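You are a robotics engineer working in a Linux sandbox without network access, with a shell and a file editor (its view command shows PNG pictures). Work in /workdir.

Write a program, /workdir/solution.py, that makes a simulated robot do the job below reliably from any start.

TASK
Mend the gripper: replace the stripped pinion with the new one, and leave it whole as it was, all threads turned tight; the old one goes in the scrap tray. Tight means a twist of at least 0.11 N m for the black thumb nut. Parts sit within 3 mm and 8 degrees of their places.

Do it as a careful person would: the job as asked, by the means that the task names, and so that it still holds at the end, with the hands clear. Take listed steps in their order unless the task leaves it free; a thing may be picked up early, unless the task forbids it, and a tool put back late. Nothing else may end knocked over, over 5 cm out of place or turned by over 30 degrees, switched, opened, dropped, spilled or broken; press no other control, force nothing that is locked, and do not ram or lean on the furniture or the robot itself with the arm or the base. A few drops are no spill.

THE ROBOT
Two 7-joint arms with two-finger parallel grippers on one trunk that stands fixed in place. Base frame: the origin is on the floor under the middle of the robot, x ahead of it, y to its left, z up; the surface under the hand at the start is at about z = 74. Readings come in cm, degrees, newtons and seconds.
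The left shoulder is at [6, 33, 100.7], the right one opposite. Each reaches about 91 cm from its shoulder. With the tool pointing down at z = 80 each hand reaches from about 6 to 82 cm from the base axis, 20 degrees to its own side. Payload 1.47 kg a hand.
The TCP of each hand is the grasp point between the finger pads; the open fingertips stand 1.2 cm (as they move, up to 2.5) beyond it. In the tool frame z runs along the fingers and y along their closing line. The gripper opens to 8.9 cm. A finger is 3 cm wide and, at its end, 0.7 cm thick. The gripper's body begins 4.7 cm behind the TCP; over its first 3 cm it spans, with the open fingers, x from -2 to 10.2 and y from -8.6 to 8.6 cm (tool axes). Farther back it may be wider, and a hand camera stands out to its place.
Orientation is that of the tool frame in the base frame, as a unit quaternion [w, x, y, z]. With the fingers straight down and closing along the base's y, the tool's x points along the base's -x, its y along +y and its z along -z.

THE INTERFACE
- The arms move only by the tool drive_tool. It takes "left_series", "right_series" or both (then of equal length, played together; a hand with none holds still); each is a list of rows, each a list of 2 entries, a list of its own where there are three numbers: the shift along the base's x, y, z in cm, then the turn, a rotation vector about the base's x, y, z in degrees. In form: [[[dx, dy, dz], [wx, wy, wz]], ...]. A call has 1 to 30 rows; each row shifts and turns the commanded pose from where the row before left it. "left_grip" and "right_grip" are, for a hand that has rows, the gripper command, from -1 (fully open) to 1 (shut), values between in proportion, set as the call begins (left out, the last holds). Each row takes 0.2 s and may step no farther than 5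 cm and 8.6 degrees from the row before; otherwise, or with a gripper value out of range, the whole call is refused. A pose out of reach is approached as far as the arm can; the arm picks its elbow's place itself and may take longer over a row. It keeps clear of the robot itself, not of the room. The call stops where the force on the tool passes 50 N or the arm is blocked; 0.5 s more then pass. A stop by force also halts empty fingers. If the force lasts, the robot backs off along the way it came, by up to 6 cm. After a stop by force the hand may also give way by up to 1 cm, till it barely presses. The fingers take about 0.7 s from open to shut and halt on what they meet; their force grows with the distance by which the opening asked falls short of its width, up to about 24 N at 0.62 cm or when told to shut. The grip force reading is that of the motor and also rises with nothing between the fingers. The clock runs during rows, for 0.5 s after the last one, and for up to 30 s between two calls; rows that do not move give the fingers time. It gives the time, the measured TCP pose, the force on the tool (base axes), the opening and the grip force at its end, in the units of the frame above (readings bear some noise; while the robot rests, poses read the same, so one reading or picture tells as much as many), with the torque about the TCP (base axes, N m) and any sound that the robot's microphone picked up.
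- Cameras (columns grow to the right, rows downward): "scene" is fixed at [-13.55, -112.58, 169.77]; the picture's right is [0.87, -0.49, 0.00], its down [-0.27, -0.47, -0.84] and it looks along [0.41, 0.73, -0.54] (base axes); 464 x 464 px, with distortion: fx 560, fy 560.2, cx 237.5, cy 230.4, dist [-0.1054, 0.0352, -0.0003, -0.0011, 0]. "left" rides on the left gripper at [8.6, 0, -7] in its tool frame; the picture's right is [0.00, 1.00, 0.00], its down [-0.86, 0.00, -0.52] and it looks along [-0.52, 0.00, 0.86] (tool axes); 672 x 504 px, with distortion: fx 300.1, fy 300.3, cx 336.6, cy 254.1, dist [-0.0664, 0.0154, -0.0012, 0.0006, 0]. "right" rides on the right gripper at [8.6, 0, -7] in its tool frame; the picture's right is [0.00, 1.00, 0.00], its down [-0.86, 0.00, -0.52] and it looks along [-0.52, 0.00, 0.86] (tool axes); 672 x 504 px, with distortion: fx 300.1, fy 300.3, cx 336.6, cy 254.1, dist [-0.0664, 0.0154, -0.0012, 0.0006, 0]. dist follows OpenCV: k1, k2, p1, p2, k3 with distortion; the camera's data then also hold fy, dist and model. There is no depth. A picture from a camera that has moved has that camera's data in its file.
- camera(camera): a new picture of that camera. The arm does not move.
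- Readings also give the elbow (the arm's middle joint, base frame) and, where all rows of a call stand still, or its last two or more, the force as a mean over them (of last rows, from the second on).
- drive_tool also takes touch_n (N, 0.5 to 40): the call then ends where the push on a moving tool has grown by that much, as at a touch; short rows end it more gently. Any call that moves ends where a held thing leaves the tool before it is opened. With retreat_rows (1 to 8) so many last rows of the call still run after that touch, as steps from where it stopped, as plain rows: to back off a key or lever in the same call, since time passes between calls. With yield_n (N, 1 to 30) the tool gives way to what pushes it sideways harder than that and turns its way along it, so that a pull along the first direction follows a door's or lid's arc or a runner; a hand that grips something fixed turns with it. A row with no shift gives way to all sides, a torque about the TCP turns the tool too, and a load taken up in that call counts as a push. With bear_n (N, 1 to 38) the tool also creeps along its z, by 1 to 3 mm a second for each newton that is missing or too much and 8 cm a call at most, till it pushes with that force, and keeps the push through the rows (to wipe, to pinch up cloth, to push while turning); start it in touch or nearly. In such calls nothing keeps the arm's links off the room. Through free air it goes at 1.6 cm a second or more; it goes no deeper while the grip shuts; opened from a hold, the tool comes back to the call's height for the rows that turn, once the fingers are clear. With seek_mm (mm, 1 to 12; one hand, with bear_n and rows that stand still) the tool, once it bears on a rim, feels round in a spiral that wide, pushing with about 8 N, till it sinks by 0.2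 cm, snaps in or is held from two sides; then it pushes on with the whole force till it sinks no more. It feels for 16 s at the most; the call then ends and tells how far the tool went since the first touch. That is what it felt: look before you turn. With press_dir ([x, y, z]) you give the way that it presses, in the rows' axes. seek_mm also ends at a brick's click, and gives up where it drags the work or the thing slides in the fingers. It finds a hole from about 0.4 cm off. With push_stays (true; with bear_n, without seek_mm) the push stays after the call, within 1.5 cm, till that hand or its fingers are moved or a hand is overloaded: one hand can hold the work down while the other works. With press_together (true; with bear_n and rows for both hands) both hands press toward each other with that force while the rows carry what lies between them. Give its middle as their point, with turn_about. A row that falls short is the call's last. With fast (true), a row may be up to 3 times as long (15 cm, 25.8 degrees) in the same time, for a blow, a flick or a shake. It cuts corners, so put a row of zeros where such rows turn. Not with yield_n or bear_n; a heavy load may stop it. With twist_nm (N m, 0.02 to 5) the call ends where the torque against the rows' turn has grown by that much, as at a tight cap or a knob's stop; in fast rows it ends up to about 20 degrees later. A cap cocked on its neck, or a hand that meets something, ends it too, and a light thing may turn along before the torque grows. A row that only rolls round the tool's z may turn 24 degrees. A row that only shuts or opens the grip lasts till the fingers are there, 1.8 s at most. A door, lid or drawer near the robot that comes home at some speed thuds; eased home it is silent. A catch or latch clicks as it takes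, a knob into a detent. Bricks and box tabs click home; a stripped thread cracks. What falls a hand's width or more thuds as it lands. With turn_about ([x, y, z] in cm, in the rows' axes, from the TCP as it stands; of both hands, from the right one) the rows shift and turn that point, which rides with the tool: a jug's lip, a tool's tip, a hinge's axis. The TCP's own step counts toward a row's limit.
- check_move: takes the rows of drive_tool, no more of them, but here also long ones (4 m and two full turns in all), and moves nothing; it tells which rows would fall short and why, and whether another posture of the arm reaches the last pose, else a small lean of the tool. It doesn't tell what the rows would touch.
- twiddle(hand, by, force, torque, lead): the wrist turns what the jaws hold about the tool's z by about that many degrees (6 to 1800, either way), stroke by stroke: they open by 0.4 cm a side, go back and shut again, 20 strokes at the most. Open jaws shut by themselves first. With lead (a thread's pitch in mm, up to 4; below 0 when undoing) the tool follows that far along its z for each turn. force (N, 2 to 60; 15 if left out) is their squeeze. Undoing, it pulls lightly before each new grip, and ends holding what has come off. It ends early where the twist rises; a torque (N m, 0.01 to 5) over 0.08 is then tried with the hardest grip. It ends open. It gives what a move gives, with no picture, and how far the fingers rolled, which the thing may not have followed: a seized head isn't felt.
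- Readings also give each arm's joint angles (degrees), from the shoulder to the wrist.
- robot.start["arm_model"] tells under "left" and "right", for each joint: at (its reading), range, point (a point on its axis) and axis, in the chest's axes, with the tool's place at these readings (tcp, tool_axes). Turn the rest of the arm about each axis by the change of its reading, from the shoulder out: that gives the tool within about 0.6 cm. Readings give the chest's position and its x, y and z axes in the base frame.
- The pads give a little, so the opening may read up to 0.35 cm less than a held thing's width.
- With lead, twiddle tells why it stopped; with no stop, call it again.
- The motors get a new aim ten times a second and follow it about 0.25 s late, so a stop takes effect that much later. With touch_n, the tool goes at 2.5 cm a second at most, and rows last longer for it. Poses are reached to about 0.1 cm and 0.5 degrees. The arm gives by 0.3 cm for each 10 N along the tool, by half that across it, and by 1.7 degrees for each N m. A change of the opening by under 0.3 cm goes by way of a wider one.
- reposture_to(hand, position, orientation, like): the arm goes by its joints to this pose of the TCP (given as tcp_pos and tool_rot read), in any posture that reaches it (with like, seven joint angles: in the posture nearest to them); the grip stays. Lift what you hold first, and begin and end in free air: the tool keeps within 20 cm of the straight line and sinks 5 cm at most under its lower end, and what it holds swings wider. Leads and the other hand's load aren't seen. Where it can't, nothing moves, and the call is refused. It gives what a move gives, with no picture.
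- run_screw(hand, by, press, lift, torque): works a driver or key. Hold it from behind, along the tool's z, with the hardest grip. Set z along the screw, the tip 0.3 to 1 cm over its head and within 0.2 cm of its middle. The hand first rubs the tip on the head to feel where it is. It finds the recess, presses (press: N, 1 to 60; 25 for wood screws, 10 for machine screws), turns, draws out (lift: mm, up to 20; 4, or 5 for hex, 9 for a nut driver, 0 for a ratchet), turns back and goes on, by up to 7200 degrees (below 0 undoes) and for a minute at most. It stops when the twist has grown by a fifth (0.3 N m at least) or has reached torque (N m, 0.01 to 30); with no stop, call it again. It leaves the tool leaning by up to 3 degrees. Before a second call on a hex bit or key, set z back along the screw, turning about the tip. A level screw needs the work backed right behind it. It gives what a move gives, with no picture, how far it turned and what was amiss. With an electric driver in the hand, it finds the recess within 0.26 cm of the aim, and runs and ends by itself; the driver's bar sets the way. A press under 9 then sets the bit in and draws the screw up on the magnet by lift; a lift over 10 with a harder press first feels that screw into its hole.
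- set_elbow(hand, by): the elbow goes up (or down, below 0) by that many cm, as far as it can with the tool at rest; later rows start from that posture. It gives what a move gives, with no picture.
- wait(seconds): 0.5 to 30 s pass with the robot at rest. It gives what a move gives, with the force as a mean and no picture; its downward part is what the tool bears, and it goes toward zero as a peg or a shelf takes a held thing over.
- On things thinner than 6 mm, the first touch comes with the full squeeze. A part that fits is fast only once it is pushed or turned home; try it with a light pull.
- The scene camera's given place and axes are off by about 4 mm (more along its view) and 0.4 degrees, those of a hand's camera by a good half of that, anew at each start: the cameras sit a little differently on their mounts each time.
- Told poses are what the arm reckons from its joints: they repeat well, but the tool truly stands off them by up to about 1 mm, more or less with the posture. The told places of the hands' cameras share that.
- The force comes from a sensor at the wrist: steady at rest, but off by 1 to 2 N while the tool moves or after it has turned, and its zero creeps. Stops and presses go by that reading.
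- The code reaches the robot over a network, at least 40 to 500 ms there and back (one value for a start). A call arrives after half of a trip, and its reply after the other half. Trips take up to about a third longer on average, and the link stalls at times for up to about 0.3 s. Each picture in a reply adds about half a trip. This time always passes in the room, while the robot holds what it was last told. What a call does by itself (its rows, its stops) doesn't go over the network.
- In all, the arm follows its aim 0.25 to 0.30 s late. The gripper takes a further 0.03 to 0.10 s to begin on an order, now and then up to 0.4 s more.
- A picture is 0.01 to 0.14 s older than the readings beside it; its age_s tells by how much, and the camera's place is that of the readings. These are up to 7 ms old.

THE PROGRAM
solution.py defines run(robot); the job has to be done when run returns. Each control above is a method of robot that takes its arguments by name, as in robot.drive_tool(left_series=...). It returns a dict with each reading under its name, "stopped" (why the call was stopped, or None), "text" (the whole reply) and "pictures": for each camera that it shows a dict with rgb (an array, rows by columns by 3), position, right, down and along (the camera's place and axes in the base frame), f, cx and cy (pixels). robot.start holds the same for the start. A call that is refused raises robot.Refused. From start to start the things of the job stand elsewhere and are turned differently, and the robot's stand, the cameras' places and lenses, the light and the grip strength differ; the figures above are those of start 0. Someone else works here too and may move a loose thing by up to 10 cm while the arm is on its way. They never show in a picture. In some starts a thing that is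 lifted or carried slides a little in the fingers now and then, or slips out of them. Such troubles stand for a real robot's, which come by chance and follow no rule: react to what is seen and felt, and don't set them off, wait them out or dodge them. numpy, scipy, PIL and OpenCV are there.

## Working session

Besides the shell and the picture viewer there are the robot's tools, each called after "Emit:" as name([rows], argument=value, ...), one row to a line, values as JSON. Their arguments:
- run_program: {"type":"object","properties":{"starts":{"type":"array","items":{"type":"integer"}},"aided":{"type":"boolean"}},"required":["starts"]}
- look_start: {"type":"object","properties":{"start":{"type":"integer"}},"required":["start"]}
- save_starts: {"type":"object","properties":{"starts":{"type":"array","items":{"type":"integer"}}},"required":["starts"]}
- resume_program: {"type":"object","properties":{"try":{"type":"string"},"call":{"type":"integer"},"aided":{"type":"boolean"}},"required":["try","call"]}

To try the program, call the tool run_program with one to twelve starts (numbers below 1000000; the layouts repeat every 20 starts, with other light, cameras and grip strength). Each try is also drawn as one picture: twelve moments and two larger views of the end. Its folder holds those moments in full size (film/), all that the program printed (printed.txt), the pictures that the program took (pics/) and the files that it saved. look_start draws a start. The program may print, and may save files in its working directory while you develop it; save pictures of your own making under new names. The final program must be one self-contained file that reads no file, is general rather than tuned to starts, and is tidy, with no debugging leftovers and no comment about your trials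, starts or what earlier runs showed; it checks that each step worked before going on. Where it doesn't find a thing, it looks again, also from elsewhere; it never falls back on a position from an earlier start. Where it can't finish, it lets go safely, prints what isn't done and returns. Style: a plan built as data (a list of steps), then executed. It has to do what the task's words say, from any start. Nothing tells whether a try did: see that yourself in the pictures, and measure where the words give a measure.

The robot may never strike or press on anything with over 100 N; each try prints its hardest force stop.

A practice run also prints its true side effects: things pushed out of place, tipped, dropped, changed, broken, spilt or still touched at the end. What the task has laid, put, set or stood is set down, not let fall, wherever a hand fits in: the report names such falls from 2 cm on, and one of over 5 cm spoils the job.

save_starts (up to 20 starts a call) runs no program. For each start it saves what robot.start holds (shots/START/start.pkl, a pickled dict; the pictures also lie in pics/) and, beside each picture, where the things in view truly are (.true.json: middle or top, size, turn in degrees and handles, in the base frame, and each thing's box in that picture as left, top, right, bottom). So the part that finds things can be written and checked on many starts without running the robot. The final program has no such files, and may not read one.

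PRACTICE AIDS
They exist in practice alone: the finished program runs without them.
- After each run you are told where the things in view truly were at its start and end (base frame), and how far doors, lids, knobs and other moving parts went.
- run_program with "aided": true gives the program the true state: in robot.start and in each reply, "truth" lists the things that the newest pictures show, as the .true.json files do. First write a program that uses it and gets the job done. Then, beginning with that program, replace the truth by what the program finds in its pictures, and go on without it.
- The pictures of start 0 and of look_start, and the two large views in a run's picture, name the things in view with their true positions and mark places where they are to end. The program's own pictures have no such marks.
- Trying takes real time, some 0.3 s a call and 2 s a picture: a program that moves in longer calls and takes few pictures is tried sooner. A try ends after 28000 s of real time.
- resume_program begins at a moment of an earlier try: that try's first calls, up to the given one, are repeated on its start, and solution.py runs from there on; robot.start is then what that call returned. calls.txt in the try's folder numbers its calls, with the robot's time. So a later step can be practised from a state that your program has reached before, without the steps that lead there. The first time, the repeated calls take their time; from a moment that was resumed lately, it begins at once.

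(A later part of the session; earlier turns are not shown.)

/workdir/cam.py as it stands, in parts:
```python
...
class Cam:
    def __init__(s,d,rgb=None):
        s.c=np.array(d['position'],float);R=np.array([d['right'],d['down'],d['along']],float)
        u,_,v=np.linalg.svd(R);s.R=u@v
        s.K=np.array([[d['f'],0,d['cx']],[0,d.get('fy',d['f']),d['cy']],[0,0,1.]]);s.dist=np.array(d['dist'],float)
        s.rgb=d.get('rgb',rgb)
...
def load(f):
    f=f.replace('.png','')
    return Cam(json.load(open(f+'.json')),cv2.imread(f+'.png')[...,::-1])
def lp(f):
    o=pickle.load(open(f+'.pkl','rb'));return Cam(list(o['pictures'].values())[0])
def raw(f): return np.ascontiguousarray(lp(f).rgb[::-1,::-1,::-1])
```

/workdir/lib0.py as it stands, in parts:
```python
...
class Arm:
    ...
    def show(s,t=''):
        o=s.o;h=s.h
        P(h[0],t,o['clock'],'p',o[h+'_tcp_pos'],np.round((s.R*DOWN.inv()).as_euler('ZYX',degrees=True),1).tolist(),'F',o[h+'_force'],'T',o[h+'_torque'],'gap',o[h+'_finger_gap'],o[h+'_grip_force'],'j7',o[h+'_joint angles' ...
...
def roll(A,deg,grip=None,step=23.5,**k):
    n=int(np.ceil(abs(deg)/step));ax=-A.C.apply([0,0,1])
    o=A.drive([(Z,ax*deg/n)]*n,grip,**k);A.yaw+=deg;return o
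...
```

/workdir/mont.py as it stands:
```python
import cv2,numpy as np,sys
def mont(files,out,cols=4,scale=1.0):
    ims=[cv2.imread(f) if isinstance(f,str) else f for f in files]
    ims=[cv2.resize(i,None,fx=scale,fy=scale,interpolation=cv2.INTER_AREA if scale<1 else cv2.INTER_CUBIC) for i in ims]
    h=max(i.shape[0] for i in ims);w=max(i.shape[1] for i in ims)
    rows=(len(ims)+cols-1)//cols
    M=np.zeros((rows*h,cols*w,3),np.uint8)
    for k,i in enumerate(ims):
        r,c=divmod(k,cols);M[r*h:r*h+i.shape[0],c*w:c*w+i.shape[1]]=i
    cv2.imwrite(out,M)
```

View /workdir/v/a.png

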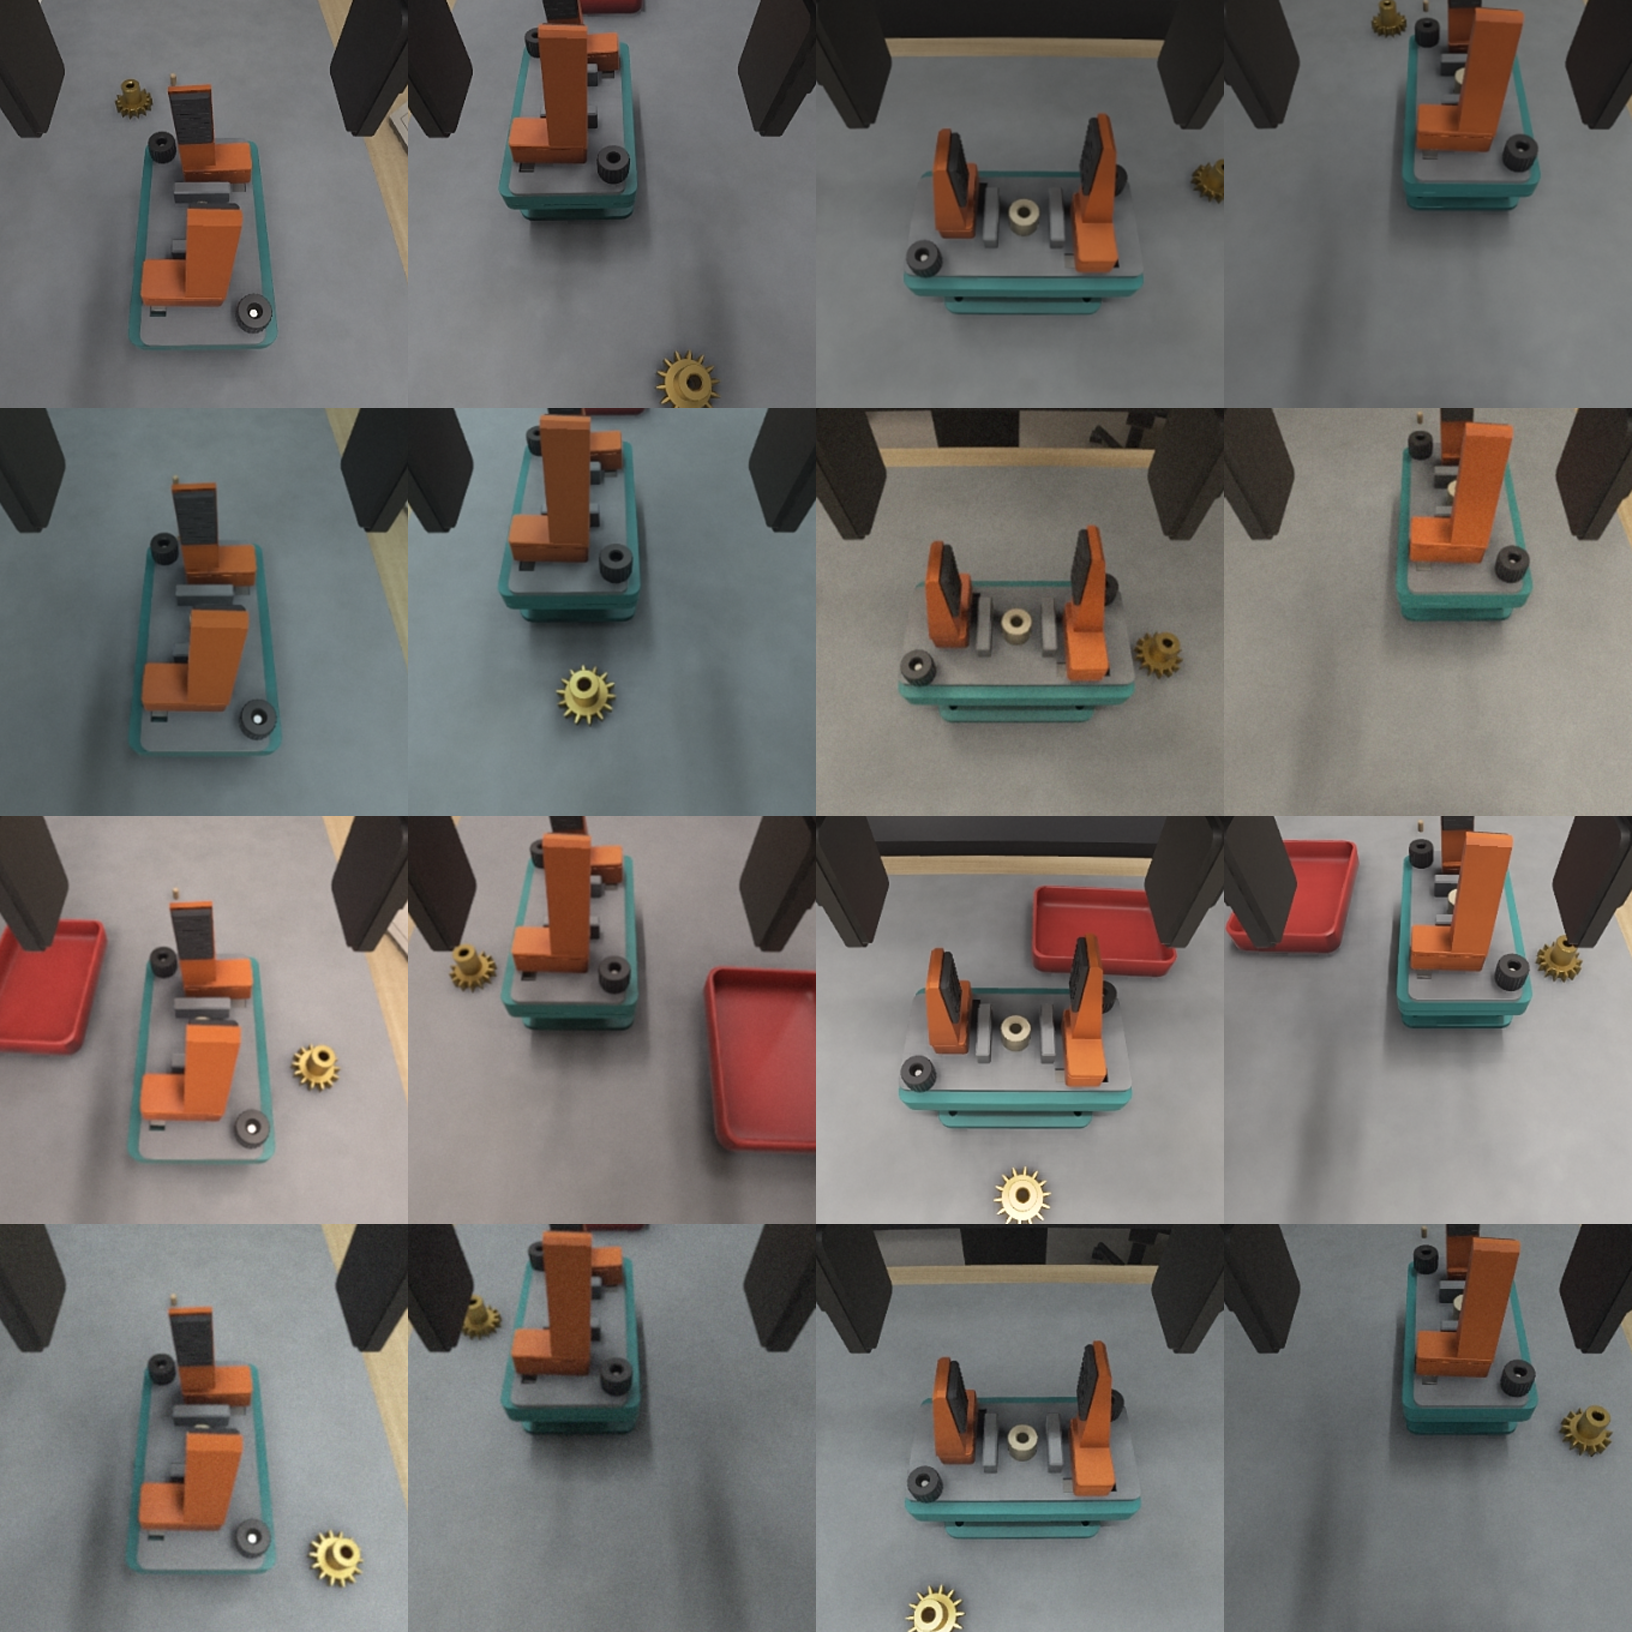

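View /workdir/v/b.png

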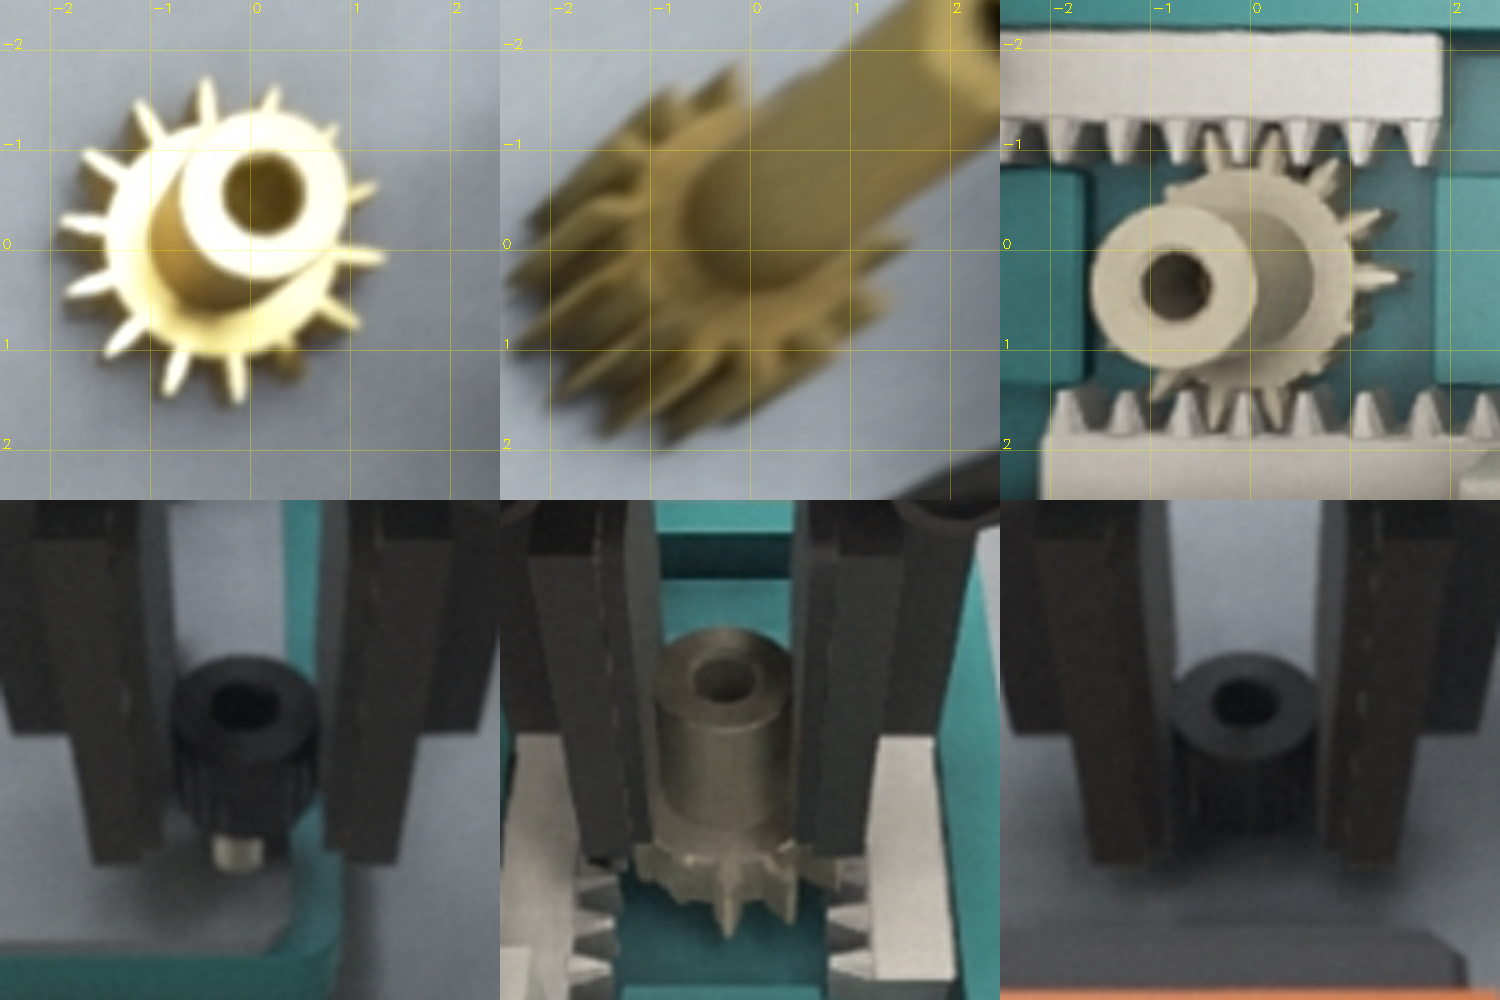

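```bash
mkdir -p /workdir/src; cd /workdir; cat > src/a_geom.py <<'E'
import cv2
import numpy as np
from scipy.spatial.transform import Rotation

# ---------------------------------------------------------------- poses (4 x 4, cm, degrees)

UP = np.array([0.0, 0.0, 1.0])
ZERO = np.zeros(3)


def pose(at=ZERO, yaw=0.0, pitch=0.0, roll=0.0):
    T = np.eye(4)
    T[:3, :3] = Rotation.from_euler("ZYX", [yaw, pitch, roll], degrees=True).as_matrix()
    T[:3, 3] = at
    return T


def inverse(T):
    return np.linalg.inv(T)


def carry(T, points):
    return np.asarray(points, float) @ T[:3, :3].T + T[:3, 3]


def nudge(step):
    """The pose of a small shift (cm) and turn (rotation vector, degrees)."""
    T = np.eye(4)
    T[:3, :3] = Rotation.from_rotvec(step[3:], degrees=True).as_matrix()
    T[:3, 3] = step[:3]
    return T


def turn_between(A, B):
    """The rotation vector, in base axes, that turns pose A into pose B."""
    return Rotation.from_matrix(B[:3, :3] @ A[:3, :3].T).as_rotvec(degrees=True)


def yaw_of(T):
    return float(np.degrees(np.arctan2(T[1, 0], T[0, 0])))


def tilt_of(T):
    return float(np.degrees(np.arccos(np.clip(T[2, 2], -1, 1))))


def wrap(angle, period=360.0):
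    return (angle + period / 2) % period - period / 2


def length(v):
    return np.linalg.norm(v, axis=-1)


# ---------------------------------------------------------------- shapes of the parts


def box(x0, x1, y0, y1):
    return np.array([[x0, y0], [x1, y0], [x1, y1], [x0, y1]], float)


def circle(radius, x=0.0, y=0.0, corners=24):
    a = np.arange(corners) * 2 * np.pi / corners
    return np.c_[x + radius * np.cos(a), y + radius * np.sin(a)]


def rounded(half_x, half_y, radius):
    a = np.radians(np.add.outer([0, 90, 180, 270], [0, 22.5, 45, 67.5, 90])).ravel()
    signs = np.repeat([[1, 1], [-1, 1], [-1, -1], [1, -1]], 5, axis=0)
    return signs * [half_x - radius, half_y - radius] + radius * np.c_[np.cos(a), np.sin(a)]


class Shape:
    """Convex solids that hide what lies behind them, and sample points on the edges that show."""

    def __init__(self, spacing=0.25):
        self.spacing = spacing
        self.solids = []
        self.corners = np.zeros((0, 3))
        self.samples = np.zeros((0, 13))  # point, tangent, both face normals, is a crease

    def edge(self, a, b, normal1=UP, normal2=UP, crease=True):
        a, b = np.array(a, float), np.array(b, float)
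        count = max(1, int(length(b - a) / self.spacing + 0.37))
        points = a + np.outer((np.arange(count) + 0.5) / count, b - a)
        rest = np.r_[(b - a) / length(b - a), normal1, normal2, crease]
        self.samples = np.vstack([self.samples, np.c_[points, np.tile(rest, (count, 1))]])

    def outline(self, polygon, z, normal=UP):
        for a, b in zip(polygon, np.roll(polygon, -1, axis=0)):
            self.edge([*a, z], [*b, z], normal, normal)

    def prism(self, polygon, low, high, axes=(0, 1, 2), edges="top side bottom", solid=True):
        """A counter-clockwise convex polygon in two of the axes, drawn out along the third."""
        frame = np.eye(3)[list(axes)]
        along = np.roll(polygon, -1, axis=0) - polygon
        normals = np.c_[along[:, 1], -along[:, 0], 0 * along[:, 0]] / length(along)[:, None] @ frame
        bottom, top = (np.c_[polygon, np.full(len(polygon), z)] @ frame for z in (low, high))
        for i, normal in enumerate(normals):
            j = (i + 1) % len(polygon)
            if "top" in edges:
                self.edge(top[i], top[j], normal, frame[2])
            if "bottom" in edges:
                self.edge(bottom[i], bottom[j], normal, -frame[2])
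            if "side" in edges:
                self.edge(bottom[i], top[i], normal, normals[i - 1], normal @ normals[i - 1] < 0.8)
        self.corners = np.vstack([self.corners, bottom, top])
        if solid:
            self.solids.append((np.vstack([normals, frame[2], -frame[2]]),
                                np.r_[np.sum(normals * bottom, axis=1), high, -low]))

    def hides(self, eye, points):
        """Which of the points have one of the solids between them and the eye (own frame)."""
        hidden = np.zeros(len(points), bool)
        for normals, offsets in self.solids:
            start = points @ normals.T - offsets + 0.01
            rate = (eye - points) @ normals.T
            cross = -start / np.where(np.abs(rate) < 1e-9, 1e-9, rate)
            enter = np.where(rate < -1e-9, cross, 0).max(axis=1)
            leave = np.where(rate >= -1e-9, cross, 1).min(axis=1)
            hidden |= enter < leave
        return hidden


E
cat > src/c_vision.py <<'E'
# ---------------------------------------------------------------- fitting shapes to pictures


class Thing:
    """A shape and its pose, which is relative to the parent if it has one."""

    def __init__(self, name, shape, local=None, parent=None):
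        self.name, self.shape, self.local, self.parent = name, shape, local, parent

    @property
    def pose(self):
        return self.local if self.parent is None else self.parent.pose @ self.local

    @property
    def at(self):
        return self.pose[:3, 3].copy()

    def put(self, T, parent=None):
        self.parent = parent
        self.local = T.copy() if parent is None else inverse(parent.pose) @ T


class View:
    """A picture. `mount.local` corrects the camera's told pose; `blockers` stand in the way."""

    def __init__(self, picture, mount=None, blockers=()):
        self.mount = mount or Thing("mount", None, np.eye(4))
        self.blockers = list(blockers)
        self.told = np.eye(4)
        axes = np.array([picture["right"], picture["down"], picture["along"]], float).T
        self.told[:3, :3] = Rotation.from_matrix(axes).as_matrix()
        self.told[:3, 3] = picture["position"]
        self.focal = np.array([picture["f"], picture.get("fy", picture["f"])], float)
        self.centre = np.array([picture["cx"], picture["cy"]], float)
        self.dist = np.array(picture.get("dist", np.zeros(5)), float)
        self.rgb = cv2.GaussianBlur(np.asarray(picture["rgb"], np.float32), (0, 0), 0.6)
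        self.slopes = [cv2.Sobel(self.rgb, -1, dx, 1 - dx, scale=1 / 8) for dx in (1, 0)]
        brightness = cv2.blur(self.rgb.mean(axis=2), (5, 5))
        grain = np.median(length(self.slopes[0][::4, ::4]))
        self.faint = (1.2 * grain + 0.3 + 0.015 * brightness).astype(np.float32)

    @property
    def pose(self):
        return self.told @ self.mount.local

    def project(self, points):
        q = carry(inverse(self.pose), points)
        x, y = (np.clip(q[..., i] / np.maximum(q[..., 2], 0.1), -3, 3) for i in (0, 1))
        k1, k2, p1, p2, k3 = self.dist
        r2 = x * x + y * y
        gain = 1 + r2 * (k1 + r2 * (k2 + r2 * k3))
        bent = np.stack([x * gain + 2 * p1 * x * y + p2 * (r2 + 2 * x * x),
                         y * gain + p1 * (r2 + 2 * y * y) + 2 * p2 * x * y], axis=-1)
        return bent * self.focal + self.centre

    def inside(self, pixels):
        return np.all((pixels > 4) & (pixels < np.array(self.rgb.shape[1::-1]) - 5), axis=-1)

    @staticmethod
    def sample(image, pixels):
        return cv2.remap(image, pixels.astype(np.float32), None, cv2.INTER_LINEAR,
                         borderMode=cv2.BORDER_REPLICATE)

    def contrast(self, pixels, normals):
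        """The strength of edges with these normals, in units of the faintest one that counts."""
        gx, gy = (self.sample(slope, pixels) for slope in self.slopes)
        nx, ny = normals[..., :1], normals[..., 1:]
        across, along = length(gx * nx + gy * ny), length(gy * nx - gx * ny)
        return np.maximum(across - along, 0) / self.sample(self.faint, pixels)

    def sees(self, points, things=()):
        seen = self.inside(self.project(points))
        for thing in [*things, *self.blockers]:
            back = inverse(thing.pose)
            seen[seen] = ~thing.shape.hides(carry(back, self.pose[:3, 3]), carry(back, points[seen]))
        return seen

    def edges(self, thing, scene=()):
        """The thing's edge points that show, with their pixels and their normals in the picture."""
        T, s = thing.pose, thing.shape.samples
        sight = carry(inverse(T), self.pose[:3, 3]) - s[:, :3]
        front1, front2 = (np.sum(sight * s[:, i:i + 3], axis=1) > 0 for i in (6, 9))
        s = s[(front1 != front2) | (front1 & (s[:, 12] > 0))]
        s = s[self.sees(carry(T, s[:, :3]), {thing, *scene})]
        points = carry(T, s[:, :3])
        pixels = self.project(points)
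        tangents = self.project(carry(T, s[:, :3] + 0.01 * s[:, 3:6])) - pixels
        return points, pixels, tangents[:, ::-1] * [1, -1] / (length(tangents)[:, None] + 1e-9)

    def match(self, pixels, normals, reach):
        """How far along each normal the likeliest edge lies (pixels), and how sure it is."""
        steps = np.arange(-reach - 0.5, reach + 0.75, 0.5)
        lines = pixels[:, None] + steps[:, None] * normals[:, None]
        sideways = (normals[:, ::-1] * [1, -1])[:, None]
        g = np.mean([self.contrast(lines + k * sideways, normals[:, None]) for k in (-1, 0, 1)], axis=0)
        g = cv2.GaussianBlur(g, (5, 1), 0.8, borderType=cv2.BORDER_REPLICATE)
        before, here, after = g[:, :-2], g[:, 1:-1], g[:, 2:]
        merit = np.where((here > before) & (here >= after) & (here > 0.6), np.sqrt(here), 0)
        best = np.argmax(merit * np.exp(-(steps[1:-1] / reach) ** 2), axis=1)
        b, h, a, m = (v[np.arange(len(best)), best] for v in (before, here, after, merit))
        offset = steps[1:-1][best] + np.clip(0.25 * (a - b) / (2 * h - a - b + 1e-6), -0.25, 0.25)
        return offset, (m > 0) * h ** 2 / (h ** 2 + 2)

    def support(self, thing, scene=()):
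        """The share of the thing's edges that the picture bears out."""
        _, pixels, normals = self.edges(thing, scene)
        if len(pixels) < 8:
            return 0.0
        offset, sure = self.match(pixels, normals, 1.5)
        return float(np.mean(np.minimum(2 * sure, 1) * np.exp(-(offset / 1.2) ** 4)))

    def sweep(self, thing, poses, shifts, scene=()):
        """Put the thing at the best of the poses, each tried with every shift. Gives its score."""
        best = (0.0, thing.pose)
        for T in poses:
            thing.put(T, thing.parent)
            points, _, normals = self.edges(thing, scene)
            if len(points) < 8:
                continue
            thin = slice(None, None, 1 + len(points) // 160)
            pixels = self.project(points[thin] + shifts[:, None])
            g = self.contrast(pixels, normals[thin]) * self.inside(pixels)
            scores = np.sum(g / (g + 2), axis=1) / (g.shape[1] + 5)
            if scores.max() > best[0]:
                best = (float(scores.max()), pose(shifts[scores.argmax()]) @ T)
        thing.put(best[1], thing.parent)
        return best[0]


def grid(reach, step, axes=((1, 0, 0), (0, 1, 0))):
    ticks = np.arange(-round(reach / step), round(reach / step) + 1) * step
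    return np.stack(np.meshgrid(*[ticks] * len(axes)), axis=-1).reshape(-1, len(axes)) @ np.array(axes, float)


def refine(views, free, shown, scene=(), reaches=(3, 2, 1.5, 1.5)):
    """Adjust poses till the edges of the things `shown` lie on those in the pictures.

    `free` maps each thing (or camera mount) that may move to its leeway: three shifts and
    three turns in its own frame."""
    column = {thing: 6 * i for i, thing in enumerate(free)}
    stiffness = 1 / np.maximum(np.concatenate(list(free.values())), 1e-4) ** 2
    moved = np.zeros(len(stiffness))
    for reach in reaches:
        rows, offsets, weights = [], [], []
        for view, thing in [(v, t) for v in views for t in shown]:
            points, pixels, normals = view.edges(thing, [*shown, *scene])
            if not len(points):
                continue
            pull = np.stack([np.sum((view.project(points + e) - pixels) * normals, axis=1) * 100
                             for e in 0.01 * np.eye(3)], axis=1)
            J = np.zeros((len(points), len(moved)))
            for mover, frame, sign in ((thing, thing, 1), (thing.parent, thing.parent, 1), (view.mount, view, -1)):
                if mover in column:
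                    own = sign * pull @ frame.pose[:3, :3]
                    twist = np.radians(np.cross(carry(inverse(frame.pose), points), own))
                    J[:, column[mover]:column[mover] + 6] = np.c_[own, twist]
            offset, sure = view.match(pixels, normals, reach)
            rows.append(J)
            offsets.append(offset)
            weights.append(sure)
        if not rows:
            return
        J, offset, sure = np.vstack(rows), np.concatenate(offsets), np.concatenate(weights)
        step = np.zeros(len(moved))
        for scale in reach * np.array([1, 0.6, 0.4, 0.3, 0.3]):
            w = sure / (1 + ((offset - J @ step) / scale) ** 2)
            step = np.linalg.solve((J.T * w) @ J + np.diag(stiffness), (J.T * w) @ offset - stiffness * moved)
        moved += step
        for thing, i in column.items():
            thing.local = thing.local @ nudge(step[i:i + 6])


E
cat > geomfit_shapes.py <<'E'
D=dict(dx=3.5,dy=6.0,dr=.8,dz0=3.8,dz1=5.1,bx=3.1,by=4.5,bz=.4,px=2.62,py=5.2,kx=1.4,ky=4.0,sx=2.3,sy=4.8,sr=.24,sz=6.05,
 gx=1.1,gy0=1.85,gy1=3.65,gz=4.6,
 cx=2.9,cy=6.0,cr=.6,rx=1.6,ry0=1.35,ry1=2.05,rz=1.5,ch=.8,lx0=1.8,lx1=2.55,ly0=2.0,ly1=4.75,sh=.28,
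 nr=.79,nh=.33,nz=1.2,hr=.75,hb=.33,hz=2.4,pr=1.15,pz=.8,
 qx=.3,qy=.5,qz=2.4,ax0=-.5,ax1=.4,ay0=-5.3,ay1=.8,az=.85,
 fx0=-.9,fx1=2.9,fy=.9,fz=1.4,fb0=-.6,fb1=.9,ft1=0.,ftz=6.6,ft2=-.3,fh=6.8,fpx=.8,fpy=-.9,fpz0=3.7,fpz1=6.7,fw=.9)
def shapes(D):
    class d: pass
    for k,v in D.items(): setattr(d,k,v)
    S={}
    s=S['body']=Shape(.3)
    s.prism(rounded(d.bx,d.by,.6),0,d.bz)
    s.prism(box(-2,2,-3.3,3.3),.4,3.8,edges='')
    s.prism(rounded(d.dx,d.dy,d.dr),d.dz0,d.dz1,solid=False)
    s.prism(rounded(d.dx,d.dy,d.dr),d.dz0,4.2,edges='')
    half=np.array([[d.px,-d.ky],[d.px,d.py],[-d.kx,d.py],[-d.kx,d.ky]])
    s.outline(np.vstack([half,-half]),d.dz1)
    for k in (1,-1):
        for b in (box(d.px,d.dx,-5.4,5.4),box(-2.9,2.9,d.py,d.dy),box(-2.9,-d.kx,d.ky,5.6)): s.prism(k*b,4.1,d.dz1,edges='')
        s.prism(k*circle(d.sr,-d.sx,d.sy,12),d.dz1,d.sz,edges='side')
        s.outline(k*box(-d.gx,d.gx,d.gy0,d.gy1),d.gz)
    s=S['cover']=Shape()
    s.prism(rounded(d.cx,d.cy,d.cr),0,.3)
    s.outline(circle(d.ch),.3)
    for k in (1,-1):
        s.prism(k*box(-d.rx,d.rx,d.ry0,d.ry1),.3,d.rz)
        s.outline(k*box(d.lx0,d.lx1,d.ly0,d.ly1),.3)
        s.outline(k*circle(d.sh,-d.sx,d.sy,12),.3)
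    s=S['nut']=Shape(.2)
    s.prism(circle(d.nr),0,d.nz);s.outline(circle(d.nh,corners=16),d.nz)
    s=S['pinion']=Shape(.2)
    s.prism(circle(d.hr),d.pz,d.hz);s.outline(circle(d.hb,corners=16),d.hz)
    s.prism(circle(d.pr),0,d.pz,edges='')
    s=S['rack']=Shape(.2)
    s.prism(box(-d.qx,d.qx,-d.qy,d.qy),d.az,d.qz)
    s.prism(box(d.ax0,d.ax1,d.ay0,d.ay1),0,d.az,edges='top')
    s=S['finger']=Shape()
    s.prism(box(d.fx0,d.fx1,-d.fy,d.fy),0,d.fz)
    s.prism(np.array([[d.fb0,d.fz],[d.fb1,d.fz],[d.ft1,d.ftz],[d.ft2,d.fh],[d.fb0,d.fh]]),-d.fw,d.fw,axes=(1,2,0))
    s.prism(box(-d.fpx,d.fpx,d.fpy,d.fb0),d.fpz0,d.fpz1)
    return S
E
cat > geomfit.py <<'E'
import pickle,glob,json,sys,time
exec(open('src/a_geom.py').read());exec(open('src/c_vision.py').read());exec(open('geomfit_shapes.py').read())
from mont import mont
def pic(f): return list(pickle.load(open(f+'.pkl','rb'))['pictures'].values())[0]
def draw(v,things,scene=(),sc=3,pad=15):
    im=cv2.resize(np.clip(255*(v.rgb[...,::-1]/255)**.8,0,255).astype(np.uint8),None,fx=sc,fy=sc,interpolation=cv2.INTER_CUBIC);al=[]
    for t in things:
        _,px,n=v.edges(t,[*things,*scene])
        if not len(px):continue
        off,s=v.match(px,n,1.5);al.append(px)
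        for p,o,w in zip(px,off,s): cv2.circle(im,tuple(np.round((p+.5)*sc-.5).astype(int)),1,(0,255,0) if w>.2 and abs(o)<.7 else (0,0,255),-1)
    if not al: return im[::-sc,::-sc]
    al=np.vstack(al);a=np.maximum(al.min(0)-pad,0).astype(int)*sc;b=(al.max(0)+pad).astype(int)*sc
    return im[a[1]:b[1],a[0]:b[0]][::-1,::-1]
if __name__=='__main__':
  S=shapes(D);sets=[]
  def mk(name,local,parent=None): return Thing(name,S[name],local,parent)
  for st in (1,5,8,11,16,17):
    for h in ('left','right'):
        d=f'runs/008_start{st}/';m=Thing('m',None,np.eye(4))
        V=[View(pic(d+f'{h}{k}'),m) for k in range(5)]
        b=[t for t in pickle.load(open(d+'left0.pkl','rb'))['truth'] if 'body' in t['name']][0]['centre']
        B=mk('body',pose([b[0],b[1],74.8]))
        T=[B,mk('cover',pose([0,0,5.1]),B),mk('pinion',pose([0,0,4.2]),B)]
        free={m:[.3]*3+[.4]*3,B:[.1,.1,.05,.2,.2,.3],T[1]:[.02,.02,.01,0,0,.2],T[2]:[.03,.03,.02,0,0,0]}
        for k in (0,180):
            T.append(mk('nut',pose(yaw=k)@pose([-2.3,4.8,5.4]),B));free[T[-1]]=[.02,.02,0,0,0,0]
            T.append(mk('finger',pose(yaw=k)@pose([-.1,3.4,5.45],pitch=-3),B));free[T[-1]]=[.1,.1,.05,1,1,1]
        refine(V,{m:free[m]},T,reaches=(12,10,8,6,5,4,3,3))
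        sets.append([f'{st}{h}',[(V,T)],free,m])
        if st==8 and h=='right':
            d='runs/007_start8/'
            B=mk('body',pose([48,7.7,74.8]));T=[B,mk('pinion',pose([0,0,4.2]),B),mk('rack',pose([2.15,3.35,4.2]),B),mk('rack',pose([-2.15,-3.25,4.2],180),B)]
            free.update({B:[.1,.1,.05,.2,.2,1],T[1]:[.03,.03,.02,0,0,0],T[2]:[.1,.2,.01,0,0,1],T[3]:[.1,.2,.01,0,0,1]})
            sets[-1][1].append(([View(pic(d+f'i{k}'),m) for k in range(4)],T))
            C=mk('cover',pose([33.9,-14.2,74.8]));free[C]=[.2,.2,.05,.2,.2,1];sets[-1][1].append(([View(pic(d+'c4'),m)],[C]))
            B=mk('body',pose([48,7.95,74.8]));T=[B,mk('pinion',pose([0,0,4.2]),B),mk('rack',pose([2.15,3.35,4.2]),B),mk('rack',pose([-2.15,-3.25,4.2],180),B),mk('cover',pose([0,0,5.1]),B),mk('nut',pose([2.3,-4.8,5.86]),B)]
            free.update({B:[.1,.1,.05,.2,.2,1],T[1]:[.03,.03,.02,0,0,0],T[2]:[.1,.2,.01,0,0,1],T[3]:[.1,.2,.01,0,0,1],T[4]:[.03,.03,.01,0,0,.3],T[5]:[.1,.1,.1,3,3,0]})
            sets[-1][1].append(([View(pic(d+f'c{k}'),m) for k in range(2)],T))
  keys=list(D);D0=dict(D)
  allfree={}
  for s in sets: allfree.update(s[2])
  col={t:len(keys)+6*i for i,t in enumerate(allfree)}
  stiff=1/np.maximum(np.r_[np.full(len(keys),.15),np.concatenate(list(allfree.values()))],1e-4)**2
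  stiff[keys.index('dz1')]=1e8
  moved=np.zeros(len(stiff))
  for reach in (4,3,3,2,2,1.5,1.5,1.5):
    S=shapes(D);dS=[shapes({**D,k:D[k]+1e-5}) for k in keys]
    G={n:np.stack([(x[n].samples[:,:3]-S[n].samples[:,:3])/1e-5 if x[n].samples.shape==S[n].samples.shape else 0*S[n].samples[:,:3] for x in dS],-1) for n in S}
    from scipy.spatial import cKDTree;import scipy.sparse as sp
    K={n:cKDTree(S[n].samples[:,:3]) for n in S}
    rows=[];O=[];W=[]
    for _,groups,free,m in sets:
      for V,T in groups:
        for t in T:t.shape=S[t.name]
        for v in V:
            for t in T:
                P,px,n=v.edges(t,T)
                if not len(P):continue
                pull=np.stack([np.sum((v.project(P+e)-px)*n,1)*100 for e in .01*np.eye(3)],1)
                J=np.zeros((len(P),len(stiff)))
                for mv,fr,sg in((t,t,1),(t.parent,t.parent,1),(m,v,-1)):
                    if mv in col:
                        own=sg*pull@fr.pose[:3,:3];J[:,col[mv]:col[mv]+6]=np.c_[own,np.radians(np.cross(carry(inverse(fr.pose),P),own))]
                idx=K[t.name].query(carry(inverse(t.pose),P))[1]
                J[:,:len(keys)]=np.einsum('ni,nik->nk',pull@t.pose[:3,:3],G[t.name][idx])
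                o,w=v.match(px,n,reach);rows.append(sp.csr_matrix(J));O.append(o);W.append(w)
    J=sp.vstack(rows);o=np.concatenate(O);su=np.concatenate(W);step=0*moved
    for sc in reach*np.array([1,.6,.4,.3,.3]):
        w=su/(1+((o-J@step)/sc)**2);A=J.T@sp.diags(w)
        step=np.linalg.solve((A@J).toarray()+np.diag(stiff),A@o-stiff*moved)
    moved+=step
    for i,k in enumerate(keys):D[k]+=step[i]
    for t,i in col.items():t.local=t.local@nudge(step[i:i+6])
    print(reach,np.median(np.abs(o-J@step)[su>.3]))
  print({k:round(float(v),3) for k,v in D.items()})
  np.set_printoptions(precision=2,suppress=True,linewidth=200)
  six=lambda T:np.r_[T[:3,3],Rotation.from_matrix(T[:3,:3]).as_euler('xyz',degrees=True)]
  for n,g,f,m in sets: print(n,six(m.local),six(g[0][1][0].local),g[0][1][3].local[:3,3],six(g[0][1][4].local))
  pickle.dump({n:m.local for n,g,f,m in sets},open('mounts.pkl','wb'))
  g=[s for s in sets if s[0]=='8right'][0][1]
  for V,T in g[1:]:
    for t in T:print(t.name,six(t.local))
  mont([draw(V[k],T) for (V,T),k in((g[0],0),(g[0],1),(g[1],1),(g[1],3),(g[2],0),(g[3],1))],'v/a.png',3,.85)
E
time python3 geomfit.py
```

```text
4 0.38933757997761664
3 0.3471468662300482
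3 0.3507578643999318
2 0.32853826870317204
2 0.32708091120265337
1.5 0.3093134092696803
1.5 0.3065117530368645
1.5 0.30622331264569824
{'dx': 3.495, 'dy': 5.99, 'dr': 0.58, 'dz0': 3.765, 'dz1': 5.1, 'bx': 2.812, 'by': 4.561, 'bz': 0.015, 'px': 2.644, 'py': 5.238, 'kx': 1.395, 'ky': 4.001, 'sx': 2.271, 'sy': 4.849, 'sr': 0.212, 'sz': 6.05, 'gx': 1.114, 'gy0': 1.946, 'gy1': 3.748, 'gz': 4.59, 'cx': 2.899, 'cy': 5.998, 'cr': 0.518, 'rx': 1.489, 'ry0': 1.313, 'ry1': 1.976, 'rz': 1.424, 'ch': 0.795, 'lx0': 1.699, 'lx1': 2.496, 'ly0': 2.043, 'ly1': 4.753, 'sh': 0.244, 'nr': 0.762, 'nh': 0.331, 'nz': 1.164, 'hr': 0.754, 'hb': 0.307, 'hz': 2.384, 'pr': 1.15, 'pz': 0.88, 'qx': 0.337, 'qy': 0.503, 'qz': 2.304, 'ax0': -0.437, 'ax1': 0.473, 'ay0': -5.205, 'ay1': 1.005, 'az': 0.815, 'fx0': -0.849, 'fx1': 2.854, 'fy': 0.897, 'fz': 1.348, 'fb0': -0.581, 'fb1': 0.882, 'ft1': -0.069, 'ftz': 6.609, 'ft2': -0.535, 'fh': 6.812, 'fpx': 0.872, 'fpy': -0.862, 'fpz0': 3.646, 'fpz1': 6.66, 'fw': 0.894}
1left [-0.17  0.15  0.13 -0.34  0.07  0.4 ] [48.06  3.05 74.8  -0.24  0.06  0.15] [-2.3  4.8  5.4] [-0.06  3.38  5.43  0.21 -3.16  0.81]
1right [ 0.15  0.1   0.04 -0.06  0.21 -0.08] [47.9   3.   74.81  0.09  0.05 -0.04] [-2.3  4.8  5.4] [-0.06  3.41  5.46  0.22 -3.23  0.1 ]
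5left [ 0.15 -0.1   0.51 -0.31 -0.41  0.75] [58.08  8.04 74.81 -0.11  0.15 -0.67] [-2.3   4.82  5.4 ] [-0.05  3.39  5.41  0.29 -3.31  0.14]
5right [ 0.    0.19 -0.08  0.04 -0.18  0.19] [57.99  7.95 74.8  -0.15 -0.03 -0.31] [-2.28  4.79  5.4 ] [-0.06  3.39  5.43  0.4  -3.14  0.11]
8left [-0.05  0.15  0.32  0.02  0.3  -0.02] [48.05  8.02 74.8  -0.12  0.02  0.01] [-2.3   4.79  5.4 ] [-0.07  3.4   5.47  0.29 -3.18  0.12]
8right [-0.23  0.08 -0.59  0.14  0.08 -0.32] [47.91  8.03 74.78  0.07 -0.05  0.19] [-2.3  4.8  5.4] [-0.07  3.42  5.47  0.27 -3.19 -0.31]
11left [-0.26  0.24 -0.01  0.04  0.56 -0.67] [43.16  3.06 74.81  0.05 -0.25  0.49] [-2.3   4.79  5.4 ] [-0.07  3.4   5.48  0.09 -3.05  0.12]
11right [-0.03  0.05 -0.43 -0.23 -0.19  0.18] [42.98  2.9  74.8   0.    0.03 -0.12] [-2.3   4.81  5.4 ] [-0.06  3.42  5.46  0.18 -3.3  -0.13]
16left [-0.07  0.04  0.28 -0.01  0.02 -0.11] [57.9   3.05 74.8   0.05  0.02  0.26] [-2.3   4.79  5.4 ] [-0.07  3.4   5.47  0.26 -3.09  0.07]
16right [ 0.08  0.   -0.26 -0.28  0.17 -0.14] [58.06  3.07 74.8   0.1   0.04  0.13] [-2.3  4.8  5.4] [-0.06  3.41  5.46  0.2  -3.32  0.11]
17left [-0.05 -0.04  0.79 -0.18  0.12 -0.26] [43.11 -7.07 74.8  -0.06 -0.19  0.12] [-2.3   4.79  5.4 ] [-0.07  3.4   5.47  0.18 -3.04  0.12]
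17right [-0.05 -0.12 -0.18 -0.    0.29 -0.01] [42.93 -7.05 74.81  0.03 -0.03  0.01] [-2.31  4.8   5.4 ] [-0.06  3.41  5.46  0.1  -3.28 -0.32]
body [47.89  7.73 74.81 -0.07  0.09 -0.07]
pinion [ 0.01 -0.03  4.2   0.    0.    0.  ]
rack [ 2.11  3.13  4.2   0.   -0.    0.06]
rack [  -2.07   -3.11    4.2    -0.     -0.   -179.96]
cover [ 33.89 -14.18  74.81  -0.01  -0.02   0.  ]
body [47.86  7.98 74.81 -0.    0.16  0.5 ]
pinion [ 0.02 -0.    4.2  -0.    0.    0.  ]
rack [ 2.13  3.14  4.2   0.   -0.   -0.15]
rack [  -2.07   -3.1     4.2     0.     -0.   -179.96]
cover [ 0.03 -0.03  5.1   0.   -0.   -0.01]
nut [ 2.34 -4.82  5.93  0.13 -0.51 -0.  ]
real	0m29.919s
user	0m28.892s
sys	0m1.098s
```

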